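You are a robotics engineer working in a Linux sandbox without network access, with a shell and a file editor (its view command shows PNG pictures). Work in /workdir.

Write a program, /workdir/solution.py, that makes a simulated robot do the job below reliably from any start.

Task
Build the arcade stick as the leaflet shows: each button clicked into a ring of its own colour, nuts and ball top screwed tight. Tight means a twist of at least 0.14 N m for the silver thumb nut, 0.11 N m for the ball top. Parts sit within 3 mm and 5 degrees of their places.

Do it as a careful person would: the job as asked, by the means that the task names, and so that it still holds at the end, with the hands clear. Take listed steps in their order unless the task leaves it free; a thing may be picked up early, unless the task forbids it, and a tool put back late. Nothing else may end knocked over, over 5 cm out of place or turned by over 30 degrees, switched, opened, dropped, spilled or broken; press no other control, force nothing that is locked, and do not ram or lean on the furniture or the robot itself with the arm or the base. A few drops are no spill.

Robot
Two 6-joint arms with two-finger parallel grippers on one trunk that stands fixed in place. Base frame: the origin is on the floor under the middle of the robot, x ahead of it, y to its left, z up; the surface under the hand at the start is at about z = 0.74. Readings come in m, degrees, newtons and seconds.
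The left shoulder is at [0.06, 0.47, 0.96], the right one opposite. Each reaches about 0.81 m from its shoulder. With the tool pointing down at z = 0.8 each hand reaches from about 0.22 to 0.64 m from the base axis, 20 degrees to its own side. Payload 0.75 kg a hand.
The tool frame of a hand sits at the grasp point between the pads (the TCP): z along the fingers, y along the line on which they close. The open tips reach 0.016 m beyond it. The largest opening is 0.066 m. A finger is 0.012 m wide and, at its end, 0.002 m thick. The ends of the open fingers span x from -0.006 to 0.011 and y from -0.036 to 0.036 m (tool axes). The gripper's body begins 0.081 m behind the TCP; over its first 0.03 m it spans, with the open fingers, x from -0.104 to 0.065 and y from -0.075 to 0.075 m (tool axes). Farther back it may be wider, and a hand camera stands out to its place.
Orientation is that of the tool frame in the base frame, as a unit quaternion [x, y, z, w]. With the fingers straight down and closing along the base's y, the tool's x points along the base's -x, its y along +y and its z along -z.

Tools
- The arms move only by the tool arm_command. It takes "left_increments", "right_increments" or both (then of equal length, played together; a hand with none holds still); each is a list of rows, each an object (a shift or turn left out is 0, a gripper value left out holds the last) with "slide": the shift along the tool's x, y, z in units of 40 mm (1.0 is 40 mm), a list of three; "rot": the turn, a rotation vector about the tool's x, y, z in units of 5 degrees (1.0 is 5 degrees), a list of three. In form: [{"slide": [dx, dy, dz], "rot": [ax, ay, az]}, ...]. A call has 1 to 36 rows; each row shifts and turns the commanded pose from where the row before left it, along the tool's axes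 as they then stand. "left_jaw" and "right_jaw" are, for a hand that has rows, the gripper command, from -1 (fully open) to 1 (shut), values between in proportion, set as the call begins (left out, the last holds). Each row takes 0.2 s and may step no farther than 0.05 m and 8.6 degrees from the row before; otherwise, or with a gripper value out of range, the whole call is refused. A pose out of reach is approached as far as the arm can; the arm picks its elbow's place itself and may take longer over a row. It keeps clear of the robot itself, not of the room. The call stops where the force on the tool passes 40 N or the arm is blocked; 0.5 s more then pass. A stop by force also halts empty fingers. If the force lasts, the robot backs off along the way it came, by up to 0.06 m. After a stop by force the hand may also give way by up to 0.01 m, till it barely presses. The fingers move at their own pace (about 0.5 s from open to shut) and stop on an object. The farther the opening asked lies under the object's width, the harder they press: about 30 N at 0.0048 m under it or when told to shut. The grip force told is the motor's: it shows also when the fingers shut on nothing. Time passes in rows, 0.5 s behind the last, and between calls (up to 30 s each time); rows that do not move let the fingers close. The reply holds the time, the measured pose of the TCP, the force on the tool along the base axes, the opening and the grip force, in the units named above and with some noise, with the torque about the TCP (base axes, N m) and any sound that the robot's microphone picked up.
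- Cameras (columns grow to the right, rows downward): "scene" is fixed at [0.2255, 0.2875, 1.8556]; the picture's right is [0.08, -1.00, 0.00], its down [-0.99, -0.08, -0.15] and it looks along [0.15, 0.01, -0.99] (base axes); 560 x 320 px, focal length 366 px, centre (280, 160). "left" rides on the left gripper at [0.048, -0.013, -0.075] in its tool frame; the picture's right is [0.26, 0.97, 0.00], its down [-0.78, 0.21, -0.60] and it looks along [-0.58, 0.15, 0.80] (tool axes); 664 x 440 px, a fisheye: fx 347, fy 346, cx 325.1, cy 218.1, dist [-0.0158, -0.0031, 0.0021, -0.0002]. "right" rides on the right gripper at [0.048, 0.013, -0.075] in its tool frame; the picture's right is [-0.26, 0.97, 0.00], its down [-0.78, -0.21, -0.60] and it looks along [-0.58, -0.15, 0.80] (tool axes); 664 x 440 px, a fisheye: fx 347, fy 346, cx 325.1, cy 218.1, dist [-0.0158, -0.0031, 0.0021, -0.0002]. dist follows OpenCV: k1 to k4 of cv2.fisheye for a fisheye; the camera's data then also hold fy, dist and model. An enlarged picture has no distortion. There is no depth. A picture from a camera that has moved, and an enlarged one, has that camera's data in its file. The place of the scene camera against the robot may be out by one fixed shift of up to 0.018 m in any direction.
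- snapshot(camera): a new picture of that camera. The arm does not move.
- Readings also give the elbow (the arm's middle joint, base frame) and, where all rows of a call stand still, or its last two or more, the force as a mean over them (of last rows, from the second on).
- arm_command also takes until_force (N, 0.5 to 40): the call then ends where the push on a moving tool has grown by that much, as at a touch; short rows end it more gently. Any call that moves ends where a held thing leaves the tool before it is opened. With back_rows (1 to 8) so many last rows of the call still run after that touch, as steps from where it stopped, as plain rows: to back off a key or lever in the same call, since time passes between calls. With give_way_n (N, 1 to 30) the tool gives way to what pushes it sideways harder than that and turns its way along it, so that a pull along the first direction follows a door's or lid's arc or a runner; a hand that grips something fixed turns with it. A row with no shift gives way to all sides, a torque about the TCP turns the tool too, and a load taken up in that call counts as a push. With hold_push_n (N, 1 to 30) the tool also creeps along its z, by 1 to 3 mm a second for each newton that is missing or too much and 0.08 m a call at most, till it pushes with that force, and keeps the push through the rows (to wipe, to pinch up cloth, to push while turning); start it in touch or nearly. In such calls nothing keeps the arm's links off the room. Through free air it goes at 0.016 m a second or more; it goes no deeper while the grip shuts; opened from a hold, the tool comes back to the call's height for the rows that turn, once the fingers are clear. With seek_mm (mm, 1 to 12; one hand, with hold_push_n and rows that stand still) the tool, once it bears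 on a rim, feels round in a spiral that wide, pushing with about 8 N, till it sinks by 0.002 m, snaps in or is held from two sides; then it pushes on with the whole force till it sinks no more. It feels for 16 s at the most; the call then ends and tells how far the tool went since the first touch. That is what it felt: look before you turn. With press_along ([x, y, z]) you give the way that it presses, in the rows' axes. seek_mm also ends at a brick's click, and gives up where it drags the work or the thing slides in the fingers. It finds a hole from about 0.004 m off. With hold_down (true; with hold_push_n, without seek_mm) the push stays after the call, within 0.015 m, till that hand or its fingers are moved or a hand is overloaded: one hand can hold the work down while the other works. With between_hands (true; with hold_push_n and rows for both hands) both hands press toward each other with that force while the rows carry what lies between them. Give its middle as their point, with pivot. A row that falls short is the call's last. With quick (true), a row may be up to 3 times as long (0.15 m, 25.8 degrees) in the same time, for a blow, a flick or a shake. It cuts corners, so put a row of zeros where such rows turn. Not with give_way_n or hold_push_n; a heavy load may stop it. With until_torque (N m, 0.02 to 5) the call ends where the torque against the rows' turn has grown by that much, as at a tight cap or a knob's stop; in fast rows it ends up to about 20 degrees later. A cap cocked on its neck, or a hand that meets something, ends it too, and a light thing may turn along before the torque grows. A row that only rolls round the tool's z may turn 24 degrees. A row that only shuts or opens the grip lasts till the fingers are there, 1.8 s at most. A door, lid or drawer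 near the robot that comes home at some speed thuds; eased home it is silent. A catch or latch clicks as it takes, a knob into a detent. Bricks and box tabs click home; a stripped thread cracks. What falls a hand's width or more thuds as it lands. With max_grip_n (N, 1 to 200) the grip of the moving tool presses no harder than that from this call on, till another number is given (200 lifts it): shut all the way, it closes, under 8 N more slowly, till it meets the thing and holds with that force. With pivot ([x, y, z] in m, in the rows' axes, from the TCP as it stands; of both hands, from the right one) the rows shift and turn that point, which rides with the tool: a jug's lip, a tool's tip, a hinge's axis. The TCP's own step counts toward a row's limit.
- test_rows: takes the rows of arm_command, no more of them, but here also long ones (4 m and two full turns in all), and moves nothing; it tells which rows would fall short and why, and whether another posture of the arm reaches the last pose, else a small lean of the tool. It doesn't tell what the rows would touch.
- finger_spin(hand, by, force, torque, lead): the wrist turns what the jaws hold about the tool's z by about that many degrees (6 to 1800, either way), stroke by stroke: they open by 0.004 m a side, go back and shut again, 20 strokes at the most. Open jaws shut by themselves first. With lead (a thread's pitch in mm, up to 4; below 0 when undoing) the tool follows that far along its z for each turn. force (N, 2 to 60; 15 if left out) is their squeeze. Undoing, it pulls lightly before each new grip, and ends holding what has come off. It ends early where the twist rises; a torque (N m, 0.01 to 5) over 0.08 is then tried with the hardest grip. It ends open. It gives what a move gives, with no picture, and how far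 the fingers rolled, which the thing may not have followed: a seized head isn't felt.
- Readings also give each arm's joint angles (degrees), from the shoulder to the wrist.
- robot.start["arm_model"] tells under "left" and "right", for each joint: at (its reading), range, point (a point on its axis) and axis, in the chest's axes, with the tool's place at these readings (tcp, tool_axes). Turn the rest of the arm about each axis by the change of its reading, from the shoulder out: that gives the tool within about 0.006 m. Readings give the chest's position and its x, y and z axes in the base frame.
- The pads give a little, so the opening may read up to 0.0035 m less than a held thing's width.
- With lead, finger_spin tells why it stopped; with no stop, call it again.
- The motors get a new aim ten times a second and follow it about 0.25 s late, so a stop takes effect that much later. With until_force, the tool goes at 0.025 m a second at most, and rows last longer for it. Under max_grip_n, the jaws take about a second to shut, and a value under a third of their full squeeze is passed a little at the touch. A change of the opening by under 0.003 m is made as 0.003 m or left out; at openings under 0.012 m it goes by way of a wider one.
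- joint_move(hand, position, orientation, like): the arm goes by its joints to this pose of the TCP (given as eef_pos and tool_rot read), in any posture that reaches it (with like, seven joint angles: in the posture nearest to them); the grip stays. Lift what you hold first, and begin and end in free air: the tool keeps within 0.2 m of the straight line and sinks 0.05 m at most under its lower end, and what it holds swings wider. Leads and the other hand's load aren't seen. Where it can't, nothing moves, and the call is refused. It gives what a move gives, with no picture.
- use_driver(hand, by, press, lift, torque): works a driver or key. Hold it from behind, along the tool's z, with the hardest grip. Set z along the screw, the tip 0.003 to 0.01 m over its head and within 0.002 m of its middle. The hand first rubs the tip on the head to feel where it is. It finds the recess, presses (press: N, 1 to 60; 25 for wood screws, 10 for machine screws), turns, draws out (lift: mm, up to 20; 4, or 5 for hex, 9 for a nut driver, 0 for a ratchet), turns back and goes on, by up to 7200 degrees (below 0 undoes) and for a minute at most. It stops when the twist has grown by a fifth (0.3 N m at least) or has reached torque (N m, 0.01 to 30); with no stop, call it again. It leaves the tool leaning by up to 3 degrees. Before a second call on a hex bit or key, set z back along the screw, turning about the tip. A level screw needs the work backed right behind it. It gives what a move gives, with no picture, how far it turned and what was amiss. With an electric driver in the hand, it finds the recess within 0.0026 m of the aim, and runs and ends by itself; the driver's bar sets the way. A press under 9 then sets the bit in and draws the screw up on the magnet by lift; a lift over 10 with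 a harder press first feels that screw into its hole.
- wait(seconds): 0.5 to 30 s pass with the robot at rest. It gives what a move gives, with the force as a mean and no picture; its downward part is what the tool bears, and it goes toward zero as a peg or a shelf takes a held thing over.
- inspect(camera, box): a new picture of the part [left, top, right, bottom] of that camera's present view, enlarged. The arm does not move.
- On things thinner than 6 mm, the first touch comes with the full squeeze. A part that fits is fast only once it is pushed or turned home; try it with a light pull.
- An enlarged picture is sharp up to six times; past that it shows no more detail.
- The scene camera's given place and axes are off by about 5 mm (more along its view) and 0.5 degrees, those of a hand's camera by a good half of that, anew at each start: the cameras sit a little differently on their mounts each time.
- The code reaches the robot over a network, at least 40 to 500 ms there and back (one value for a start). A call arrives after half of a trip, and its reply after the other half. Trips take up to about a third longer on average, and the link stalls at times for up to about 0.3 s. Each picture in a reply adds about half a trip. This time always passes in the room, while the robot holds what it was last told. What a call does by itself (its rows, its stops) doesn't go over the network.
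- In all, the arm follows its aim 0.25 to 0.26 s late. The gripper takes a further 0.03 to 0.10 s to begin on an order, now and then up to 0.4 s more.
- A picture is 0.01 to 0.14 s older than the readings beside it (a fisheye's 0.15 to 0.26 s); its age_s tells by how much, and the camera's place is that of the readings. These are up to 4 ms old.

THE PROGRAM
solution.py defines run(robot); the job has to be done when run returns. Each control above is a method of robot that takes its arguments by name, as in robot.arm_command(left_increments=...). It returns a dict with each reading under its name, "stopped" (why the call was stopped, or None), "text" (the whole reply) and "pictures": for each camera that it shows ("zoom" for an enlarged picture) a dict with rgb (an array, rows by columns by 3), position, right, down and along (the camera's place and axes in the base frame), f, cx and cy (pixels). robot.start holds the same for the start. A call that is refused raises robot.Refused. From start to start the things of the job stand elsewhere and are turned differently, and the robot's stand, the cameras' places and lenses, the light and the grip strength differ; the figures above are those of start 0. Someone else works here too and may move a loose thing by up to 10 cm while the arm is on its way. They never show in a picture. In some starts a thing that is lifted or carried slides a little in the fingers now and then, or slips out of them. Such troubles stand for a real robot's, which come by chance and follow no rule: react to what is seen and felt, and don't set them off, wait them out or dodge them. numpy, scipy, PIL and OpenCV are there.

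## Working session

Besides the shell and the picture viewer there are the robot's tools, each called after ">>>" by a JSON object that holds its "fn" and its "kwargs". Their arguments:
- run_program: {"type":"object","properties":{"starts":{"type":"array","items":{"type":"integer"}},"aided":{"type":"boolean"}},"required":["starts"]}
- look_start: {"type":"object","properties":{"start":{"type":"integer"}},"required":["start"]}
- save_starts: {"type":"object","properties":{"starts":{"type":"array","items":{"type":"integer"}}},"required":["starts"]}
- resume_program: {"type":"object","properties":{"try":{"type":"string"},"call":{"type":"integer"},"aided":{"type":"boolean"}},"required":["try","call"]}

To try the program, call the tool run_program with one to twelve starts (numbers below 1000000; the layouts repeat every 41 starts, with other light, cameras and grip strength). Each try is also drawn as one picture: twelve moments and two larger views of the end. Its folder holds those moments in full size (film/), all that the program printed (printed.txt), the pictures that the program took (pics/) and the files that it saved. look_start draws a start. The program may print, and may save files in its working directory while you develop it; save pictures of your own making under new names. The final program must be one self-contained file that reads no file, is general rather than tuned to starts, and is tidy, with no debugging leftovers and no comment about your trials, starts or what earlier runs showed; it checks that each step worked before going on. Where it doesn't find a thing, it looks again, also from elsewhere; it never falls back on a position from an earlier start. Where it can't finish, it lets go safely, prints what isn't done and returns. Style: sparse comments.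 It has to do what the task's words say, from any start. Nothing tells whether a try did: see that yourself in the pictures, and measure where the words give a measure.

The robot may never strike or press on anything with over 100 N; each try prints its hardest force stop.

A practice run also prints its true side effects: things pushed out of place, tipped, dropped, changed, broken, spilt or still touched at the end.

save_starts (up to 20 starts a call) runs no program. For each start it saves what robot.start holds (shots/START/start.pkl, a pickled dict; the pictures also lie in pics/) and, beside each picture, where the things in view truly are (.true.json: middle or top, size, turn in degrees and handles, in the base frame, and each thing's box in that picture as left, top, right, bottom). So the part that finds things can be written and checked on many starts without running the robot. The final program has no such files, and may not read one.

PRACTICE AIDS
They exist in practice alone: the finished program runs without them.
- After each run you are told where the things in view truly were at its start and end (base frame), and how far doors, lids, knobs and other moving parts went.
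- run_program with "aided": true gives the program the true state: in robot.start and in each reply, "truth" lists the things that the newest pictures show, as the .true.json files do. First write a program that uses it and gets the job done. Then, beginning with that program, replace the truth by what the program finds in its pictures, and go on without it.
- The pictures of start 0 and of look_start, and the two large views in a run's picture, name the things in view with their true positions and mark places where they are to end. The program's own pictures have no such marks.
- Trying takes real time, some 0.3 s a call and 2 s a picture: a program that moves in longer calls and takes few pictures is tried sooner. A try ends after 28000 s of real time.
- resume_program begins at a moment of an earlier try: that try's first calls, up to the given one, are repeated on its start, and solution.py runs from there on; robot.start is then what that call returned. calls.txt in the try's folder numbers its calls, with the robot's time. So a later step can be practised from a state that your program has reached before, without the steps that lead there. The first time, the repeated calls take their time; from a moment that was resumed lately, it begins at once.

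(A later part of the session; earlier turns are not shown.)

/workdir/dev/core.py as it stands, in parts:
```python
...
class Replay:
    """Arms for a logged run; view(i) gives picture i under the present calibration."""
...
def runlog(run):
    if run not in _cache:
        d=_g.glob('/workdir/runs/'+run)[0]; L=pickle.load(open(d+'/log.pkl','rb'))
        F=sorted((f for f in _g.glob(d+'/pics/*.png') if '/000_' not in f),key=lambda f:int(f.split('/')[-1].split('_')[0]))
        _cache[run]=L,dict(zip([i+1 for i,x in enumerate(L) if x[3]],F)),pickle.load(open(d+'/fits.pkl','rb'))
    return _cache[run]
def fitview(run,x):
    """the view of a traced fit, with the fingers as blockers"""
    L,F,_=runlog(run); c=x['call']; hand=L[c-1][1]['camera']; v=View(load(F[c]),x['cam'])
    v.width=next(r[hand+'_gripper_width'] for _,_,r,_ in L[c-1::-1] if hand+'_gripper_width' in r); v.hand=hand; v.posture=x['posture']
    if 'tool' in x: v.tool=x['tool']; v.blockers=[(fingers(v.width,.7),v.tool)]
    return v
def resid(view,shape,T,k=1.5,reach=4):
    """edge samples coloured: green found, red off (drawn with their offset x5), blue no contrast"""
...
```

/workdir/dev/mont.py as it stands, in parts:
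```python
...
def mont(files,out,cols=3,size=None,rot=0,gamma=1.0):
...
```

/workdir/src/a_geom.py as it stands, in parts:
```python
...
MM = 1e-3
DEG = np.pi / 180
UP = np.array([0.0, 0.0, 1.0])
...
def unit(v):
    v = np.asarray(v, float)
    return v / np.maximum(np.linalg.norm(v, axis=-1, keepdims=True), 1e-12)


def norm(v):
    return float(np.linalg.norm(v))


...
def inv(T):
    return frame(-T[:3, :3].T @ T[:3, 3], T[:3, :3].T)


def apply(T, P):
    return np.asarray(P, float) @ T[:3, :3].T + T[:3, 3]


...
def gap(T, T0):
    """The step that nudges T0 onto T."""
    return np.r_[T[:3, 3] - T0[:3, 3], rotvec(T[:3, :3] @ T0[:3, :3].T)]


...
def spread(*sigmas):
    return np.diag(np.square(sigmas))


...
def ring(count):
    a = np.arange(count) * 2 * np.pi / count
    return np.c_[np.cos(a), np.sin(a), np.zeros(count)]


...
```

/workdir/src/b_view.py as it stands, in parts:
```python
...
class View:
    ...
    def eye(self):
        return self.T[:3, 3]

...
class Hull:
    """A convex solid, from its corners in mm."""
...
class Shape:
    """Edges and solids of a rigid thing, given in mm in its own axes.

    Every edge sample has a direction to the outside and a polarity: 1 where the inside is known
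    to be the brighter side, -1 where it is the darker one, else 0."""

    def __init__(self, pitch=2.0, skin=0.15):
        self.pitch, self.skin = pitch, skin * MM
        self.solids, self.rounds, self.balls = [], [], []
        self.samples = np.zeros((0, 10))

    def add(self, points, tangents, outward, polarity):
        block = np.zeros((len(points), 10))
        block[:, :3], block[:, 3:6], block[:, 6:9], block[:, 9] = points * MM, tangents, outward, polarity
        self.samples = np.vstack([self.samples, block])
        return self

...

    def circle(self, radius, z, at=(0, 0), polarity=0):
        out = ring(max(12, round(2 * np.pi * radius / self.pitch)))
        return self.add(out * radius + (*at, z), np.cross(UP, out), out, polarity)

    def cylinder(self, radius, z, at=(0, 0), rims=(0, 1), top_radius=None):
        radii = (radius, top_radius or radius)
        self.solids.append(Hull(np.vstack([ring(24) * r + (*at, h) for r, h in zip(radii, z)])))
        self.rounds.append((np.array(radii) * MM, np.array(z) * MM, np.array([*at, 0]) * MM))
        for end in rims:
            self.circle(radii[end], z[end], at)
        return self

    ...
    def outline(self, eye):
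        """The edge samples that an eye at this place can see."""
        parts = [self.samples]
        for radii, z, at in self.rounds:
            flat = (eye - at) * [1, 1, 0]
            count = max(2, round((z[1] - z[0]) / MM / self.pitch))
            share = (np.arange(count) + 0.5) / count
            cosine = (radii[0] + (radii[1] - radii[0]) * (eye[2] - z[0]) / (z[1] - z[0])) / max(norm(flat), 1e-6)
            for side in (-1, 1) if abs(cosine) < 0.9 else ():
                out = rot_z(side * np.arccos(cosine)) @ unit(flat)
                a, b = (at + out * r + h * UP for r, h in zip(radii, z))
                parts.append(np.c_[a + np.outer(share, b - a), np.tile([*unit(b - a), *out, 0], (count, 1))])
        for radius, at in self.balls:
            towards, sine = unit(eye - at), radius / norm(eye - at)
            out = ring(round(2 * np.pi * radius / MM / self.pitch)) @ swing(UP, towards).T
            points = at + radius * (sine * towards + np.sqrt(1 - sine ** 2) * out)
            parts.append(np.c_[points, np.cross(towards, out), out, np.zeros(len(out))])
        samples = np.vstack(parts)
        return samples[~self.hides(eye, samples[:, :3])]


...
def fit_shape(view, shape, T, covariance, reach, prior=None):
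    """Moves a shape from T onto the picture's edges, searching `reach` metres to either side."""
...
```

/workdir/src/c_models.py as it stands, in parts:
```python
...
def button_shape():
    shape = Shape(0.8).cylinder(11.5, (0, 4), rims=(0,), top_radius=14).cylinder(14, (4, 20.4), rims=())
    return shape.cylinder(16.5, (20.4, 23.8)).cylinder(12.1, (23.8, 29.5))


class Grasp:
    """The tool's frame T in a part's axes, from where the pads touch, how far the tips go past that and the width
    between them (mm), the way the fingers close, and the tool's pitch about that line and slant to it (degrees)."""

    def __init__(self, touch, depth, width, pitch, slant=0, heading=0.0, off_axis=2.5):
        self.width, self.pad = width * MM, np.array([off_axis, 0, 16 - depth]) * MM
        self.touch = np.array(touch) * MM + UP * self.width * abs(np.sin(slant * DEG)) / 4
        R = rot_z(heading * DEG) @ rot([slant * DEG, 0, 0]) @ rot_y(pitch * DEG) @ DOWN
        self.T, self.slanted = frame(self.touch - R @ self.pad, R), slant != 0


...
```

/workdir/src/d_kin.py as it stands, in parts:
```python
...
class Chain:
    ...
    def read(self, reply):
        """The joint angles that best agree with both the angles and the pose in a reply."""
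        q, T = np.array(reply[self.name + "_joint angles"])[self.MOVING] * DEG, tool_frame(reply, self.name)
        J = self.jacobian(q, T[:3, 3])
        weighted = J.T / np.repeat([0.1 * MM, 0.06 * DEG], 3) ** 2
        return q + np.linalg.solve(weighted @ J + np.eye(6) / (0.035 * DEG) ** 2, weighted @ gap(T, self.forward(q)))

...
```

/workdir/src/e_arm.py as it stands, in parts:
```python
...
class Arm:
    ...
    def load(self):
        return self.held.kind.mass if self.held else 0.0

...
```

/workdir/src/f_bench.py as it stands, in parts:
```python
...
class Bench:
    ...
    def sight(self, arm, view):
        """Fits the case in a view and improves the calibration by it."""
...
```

View /workdir/pics/v.png

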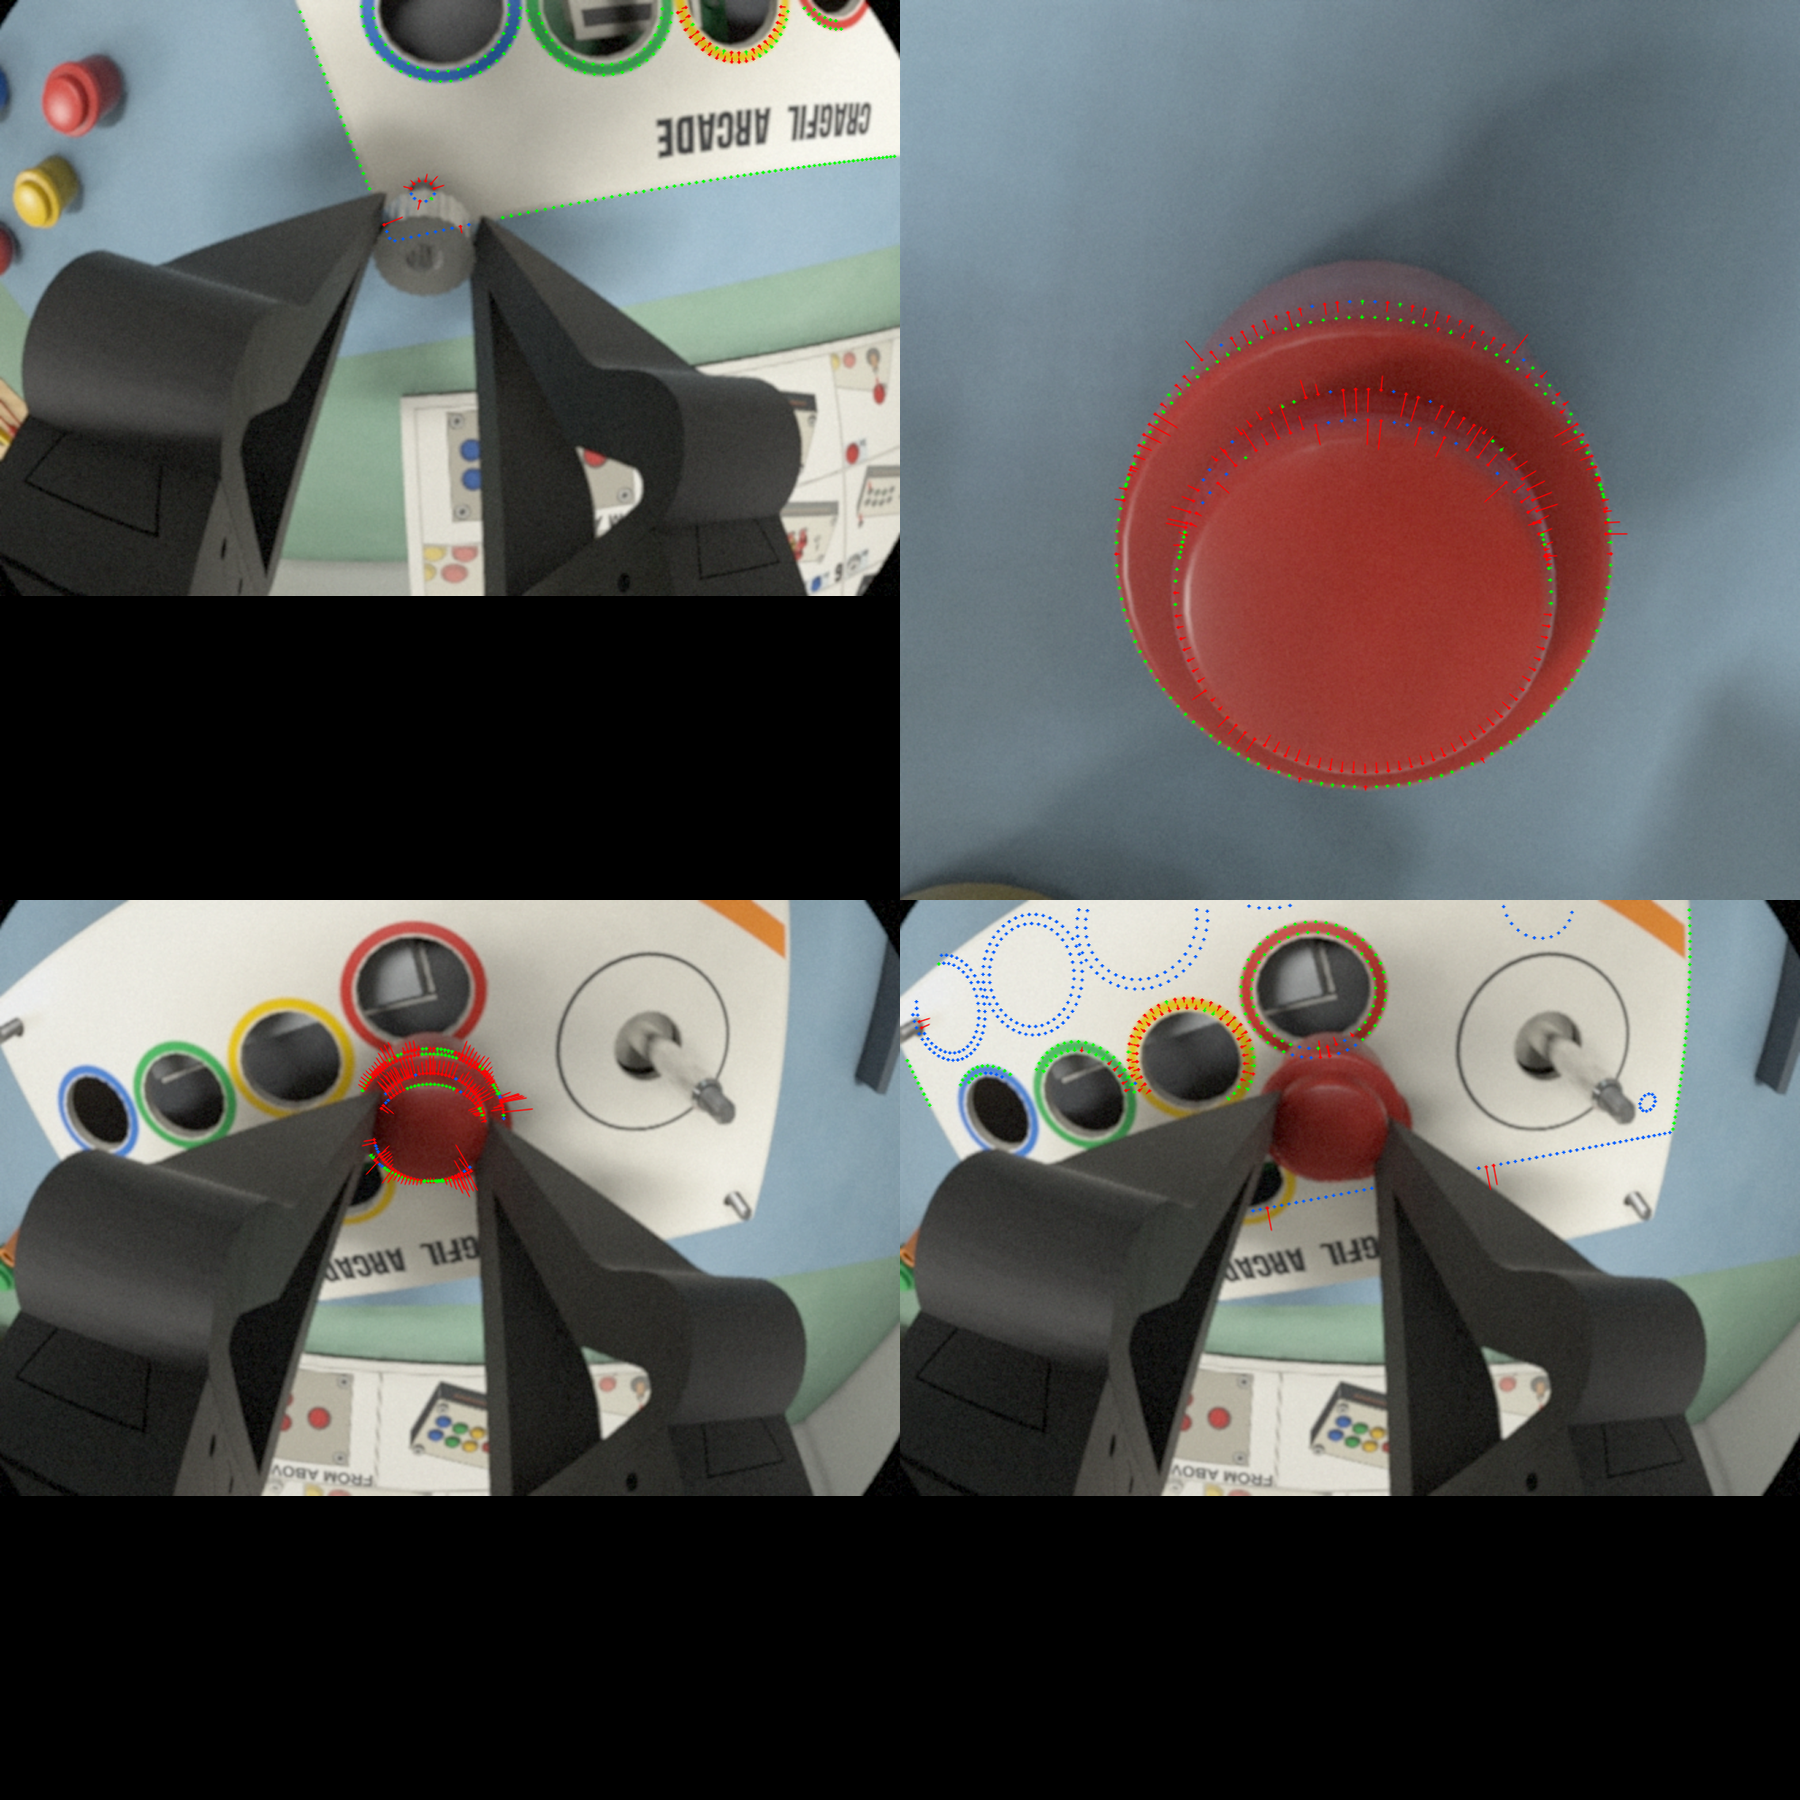

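```bash
cd /workdir; dev/py <<'E'
ims=[]
for d in sorted(glob.glob('/workdir/runs/01[2-9]_*')+glob.glob('/workdir/runs/020_*')):
    run=d.split('/')[-1]
    try: L,F,fits=runlog(run)
    except Exception as e: continue
    for x in fits:
        if x.get('what')=='button' and x['tag']=='locate': print(run,x['call'],round(x['score'],2),(apply(inv(x['T']),x['cam'][:3,3])*1e3).round()); ims.append(load(F[x['call']])['rgb'])
mont(ims[:12],'/workdir/pics/v.png',4,450)
E
ls runs/00[1-8]*/pics | head -0; ls runs | tr '\n' ' '
```

```text
014_start0 269 0.52 [-49. -15. 145.]
014_start0 297 0.55 [-27.  -9. 149.]
014_start0 300 0.36 [-45.  -9. 143.]
014_start0 321 0.47 [-46. -12. 148.]
014_start0 324 0.28 [-81.  -7. 126.]
014_start0 327 0.43 [-87. -14. 120.]
014_start0 349 0.44 [-78. -11. 124.]
015_start7 336 0.6 [-51. -10. 148.]
015_start7 349 0.59 [-49. -10. 141.]
015_start7 374 0.54 [-60. -11. 143.]
020_start1 323 0.49 [-45.  26. 140.]
020_start1 336 0.49 [-42.  26. 140.]
002_start1 003_start0 004_start0 005_start0 006_start0 007_start0 007_start3 007_start9 008_start0 008_start4 008_start8 008_start9 009_start0 009_start9 010_start0 011_start1 011_start12 011_start13 011_start14 011_start18 011_start19 011_start2 011_start5 011_start6 011_start8 012_start0 012_start1 012_start8 013_start8 014_start0 014_start1 014_start7 015_start1 015_start7 016_start7 017_start1 018_start1 019_start1 019_start12 019_start5 019_start8 020_start1 020_start12 020_start8 021_start1 
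```

View /workdir/pics/v.png

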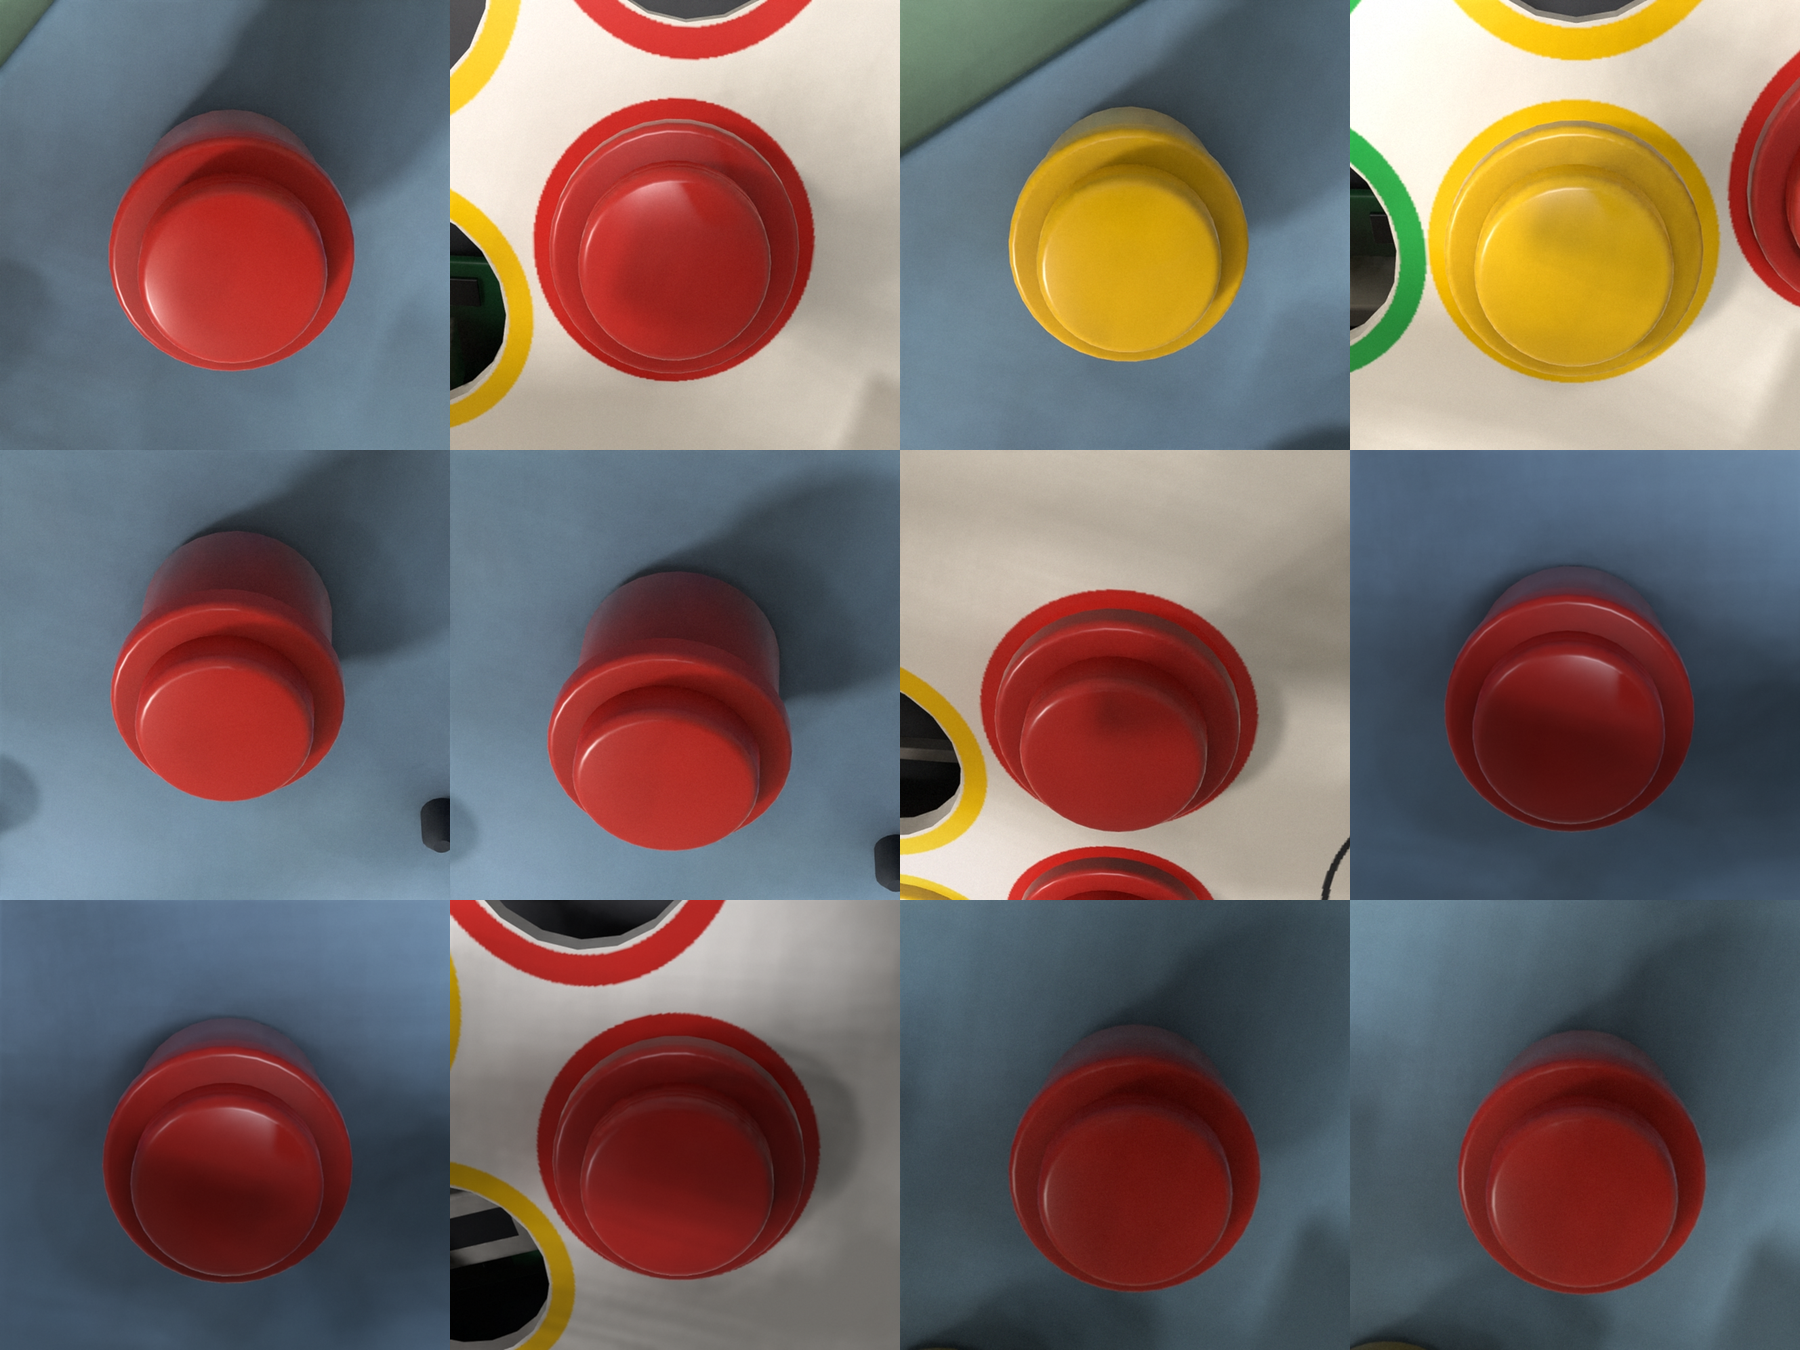

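```bash
cd /workdir; python3 - <<'E'
import re
p='src/b_view.py'; s=open(p).read()
s=s.replace('''    Every edge sample has a direction to the outside and a polarity: 1 where the inside is known
    to be the brighter side, -1 where it is the darker one, else 0."""''','''    Every edge sample has a direction to the outside and a polarity: 1 where the inside is known
    to be the brighter side, -1 where it is the darker one, else 0. A rounded rim shows only where it is part of
    the outline; its samples also tell whether it is a top (1) or a bottom (-1)."""''')
s=s.replace("self.samples = np.zeros((0, 10))","self.samples = np.zeros((0, 11))")
s=s.replace('''    def add(self, points, tangents, outward, polarity):
        block = np.zeros((len(points), 10))
        block[:, :3], block[:, 3:6], block[:, 6:9], block[:, 9] = points * MM, tangents, outward, polarity''','''    def add(self, points, tangents, outward, polarity, rounded=0):
        block = np.zeros((len(points), 11))
        block[:, :3], block[:, 3:6], block[:, 6:9], block[:, 9:] = points * MM, tangents, outward, (polarity, rounded)''')
s=s.replace('''    def circle(self, radius, z, at=(0, 0), polarity=0):''','''    def circle(self, radius, z, at=(0, 0), polarity=0, rounded=0):''')
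s=s.replace('''np.cross(UP, out), out, polarity)

    def cylinder(self, radius, z, at=(0, 0), rims=(0, 1), top_radius=None):
        radii = (radius, top_radius or radius)
        self.solids.append(Hull(np.vstack([ring(24) * r + (*at, h) for r, h in zip(radii, z)])))
        self.rounds.append((np.array(radii) * MM, np.array(z) * MM, np.array([*at, 0]) * MM))
        for end in rims:
            self.circle(radii[end], z[end], at)
''','''np.cross(UP, out), out, polarity, rounded)

    def cylinder(self, radius, z, at=(0, 0), rims=(0, 1), rounded=False):
        self.solids.append(Hull(np.vstack([ring(24) * radius + (*at, h) for h in z])))
        self.rounds.append((radius * MM, np.array(z) * MM, np.array([*at, 0]) * MM))
        for end in rims:
            self.circle(radius, z[end], at, rounded=rounded * (2 * end - 1))
''')
s=s.replace('''        parts = [self.samples]
        for radii, z, at in self.rounds:''','''        sight, rounded = eye - self.samples[:, :3], self.samples[:, 10]
        rim = (rounded * sight[:, 2] > 0) != (np.sum(sight * self.samples[:, 6:9], 1) > 0)
        parts = [self.samples[rim | (rounded == 0), :10]]
        for radius, z, at in self.rounds:''')
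s=s.replace('''            cosine = (radii[0] + (radii[1] - radii[0]) * (eye[2] - z[0]) / (z[1] - z[0])) / max(norm(flat), 1e-6)
''','''            cosine = radius / max(norm(flat), 1e-6)
''')
s=s.replace('''                a, b = (at + out * r + h * UP for r, h in zip(radii, z))
                parts.append(np.c_[a + np.outer(share, b - a), np.tile([*unit(b - a), *out, 0], (count, 1))])''','''                points = at + out * radius + np.outer(z[0] + share * (z[1] - z[0]), UP)
                parts.append(np.c_[points, np.tile([*UP, *out, 0], (count, 1))])''')
open(p,'w').write(s)
p='src/c_models.py'; s=open(p).read()
s=s.replace('''    shape = Shape(0.8).cylinder(11.5, (0, 4), rims=(0,), top_radius=14).cylinder(14, (4, 20.4), rims=())
    return shape.cylinder(16.5, (20.4, 23.8)).cylinder(12.1, (23.8, 29.5))''','''    shape = Shape(0.8).cylinder(14, (1, 20.4), rims=(0,)).cylinder(16.5, (20.4, 23.8), rounded=True)
    return shape.cylinder(12.1, (23.8, 29.5), rims=(1,), rounded=True)''')
open(p,'w').write(s)
E
cat > /tmp/b.py <<'E'
V=[]
for run in ['014_start0','015_start7','020_start1']:
    L,F,fits=runlog(run)
    for x in fits:
        if x.get('what')=='button' and x['tag']=='locate' and x['call'] not in(297,321,349,374): V.append((fitview(run,x),x['T'],x['T0']))
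def model(p): return Shape(0.8).cylinder(p[0],(p[1],20.4),rims=(0,)).cylinder(p[2],(p[3],p[4]),rounded=True).cylinder(p[5],(23.8,p[6]),rims=(1,),rounded=True)
doubt=spread(.004,.004,.002,.5*DEG,.5*DEG,5*DEG)
def score(p,show=0):
    sh=model(p); f=[fit_shape(v,sh,T,doubt,.0012,T0) for v,T,T0 in V]
    if show: print([round(x.score,2) for x in f],[round(gap(x.T,t[2])[2]*1e3,1) for x,t in zip(f,V)]); mont([resid(v,sh,x.T,1.5) for (v,_,_),x in zip(V,f)][1:7],'/workdir/pics/v.png',3,600)
    return np.mean([x.score for x in f])
p=np.array([14,1,16.5,20.4,23.8,12.1,29.5]); best=score(p); print(best)
for it,st in enumerate((2,1,1,.5)):
    for k,d in((1,.5),(0,.1),(3,.3),(4,.3),(5,.1),(6,.3)):
        for s in(-1,1):
            while True:
                q=p.copy(); q[k]+=s*d*st; sc=score(q)
                if sc<=best: break
                p,best=q,sc
    print(p,best)
score(p,1)
E
dev/py < /tmp/b.py
```

```text
0.461912227715456
[14.   1.  16.5 20.4 23.2 12.1 29.5] 0.496801406138879
[14.2  1.  16.5 20.4 23.2 12.1 29.2] 0.5183742125595707
[14.3  2.5 16.5 20.1 23.2 12.1 29.2] 0.5512284732325716
[14.4   2.5  16.5  20.1  23.05 12.1  29.05] 0.5599619522612788
[0.74, 0.28, 0.34, 0.58, 0.67, 0.67, 0.65] [np.float64(-3.1), np.float64(-2.5), np.float64(-4.8), np.float64(2.3), np.float64(-1.4), np.float64(-0.2), np.float64(0.0)]
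```

View /workdir/pics/v.png

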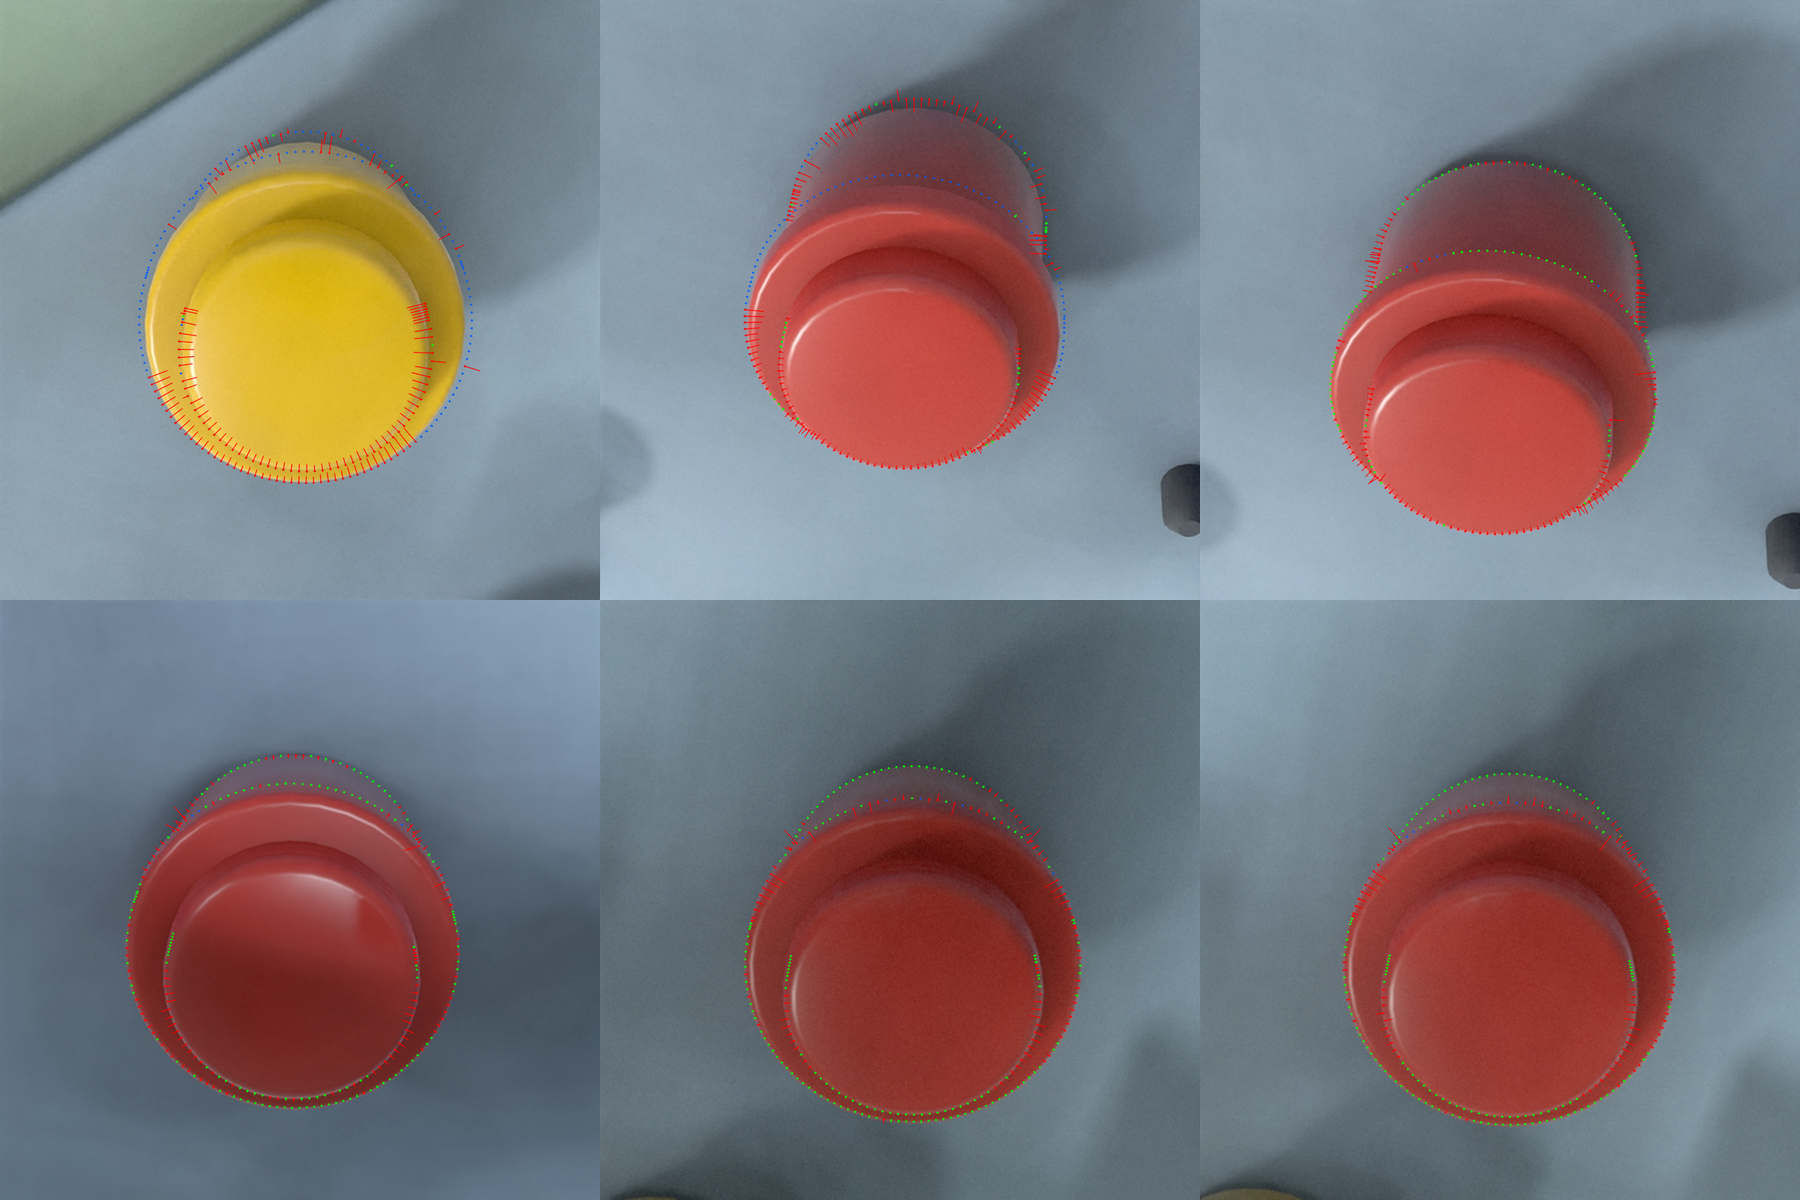

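```bash
cd /workdir; python3 - <<'E'
import json,glob
seen={}
for n in range(20):
    for f in glob.glob(f'/workdir/shots/{n}/**/*.true.json',recursive=True):
        for t in json.load(open(f))['things']:
            if t['tilt']<1: seen.setdefault(t['name'],t)
for k,t in seen.items(): print(k,t['size'],t['centre'][2])
E
sed -i 's/doubt=spread(.004,.004,.002/doubt=spread(.01,.01,.02/; s/p=np.array(\[14,1,16.5,20.4,23.8,12.1,29.5\])/V=[(v,fit_shape(v,model([14.2,2,16.5,20.4,23.2,12.1,29.2]),T,doubt,.002).T,T0) for v,T,T0 in V]; p=np.array([14.2,2,16.5,20.4,23.2,12.1,29.2])/' /tmp/b.py; dev/py < /tmp/b.py
```

```text
steel weight [0.11, 0.034, 0.016] 0.756
encoder board [0.08, 0.038, 0.015] 0.755
lever unit [0.052, 0.052, 0.093] 0.794
button panel [0.26, 0.16, 0.004] 0.772
dust washer [0.04, 0.04, 0.003] 0.761
shaft sleeve [0.015, 0.015, 0.029] 0.762
silver thumb nut [0.022, 0.021, 0.014] 0.755
red arcade button [0.033, 0.033, 0.03] 0.763
yellow arcade button [0.033, 0.033, 0.03] 0.763
green arcade button [0.033, 0.033, 0.03] 0.763
blue arcade button [0.033, 0.033, 0.03] 0.763
0.6046579393652417
[14.4  2.  16.5 19.8 23.2 12.1 28.6] 0.6294405045823291
[14.6  2.5 16.5 20.1 23.2 12.1 28.6] 0.6841559510451173
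[14.6  3.  16.5 20.4 23.2 12.1 28.6] 0.6957810966411947
[14.6   2.75 16.5  20.25 23.2  12.1  28.6 ] 0.7004552897747801
[0.76, 0.71, 0.65, 0.64, 0.74, 0.7, 0.69] [np.float64(-4.0), np.float64(-7.5), np.float64(-7.4), np.float64(2.3), np.float64(-1.8), np.float64(-0.6), np.float64(-0.4)]
```

```bash
cd /workdir; python3 - <<'E'
p='src/c_models.py'; s=open(p).read()
a=s.index('    shape = Shape(0.8).cylinder(14, (1, 20.4)'); b=s.index('class Grasp')
s=s[:a]+'''    shape = Shape(0.8).cylinder(14.6, (2.7, 20.3), rims=(0,)).cylinder(16.5, (20.3, 23.2), rounded=True)
    shape.solids.append(Hull(np.vstack([ring(12) * 12, ring(12) * 12 + 29.5 * UP])))
    return shape.cylinder(12.1, (23.2, 28.6), rims=(1,), rounded=True)


'''+s[b:]
s=s.replace("ring(12) * 12, ring(12) * 12 + 29.5 * UP","ring(12) * 11, ring(12) * 8 + 29.5 * UP")
open(p,'w').write(s)
E
dev/py <<'E'
ims=[]
for n in(2,13):
    R=Replay(f'011_start{n}')
    for i in(0,1,3,5,7,9): ims.append(R.S[i][2]['rgb'])
mont(ims,'/workdir/pics/v.png',3,660)
E
```

```text
(no output)
```

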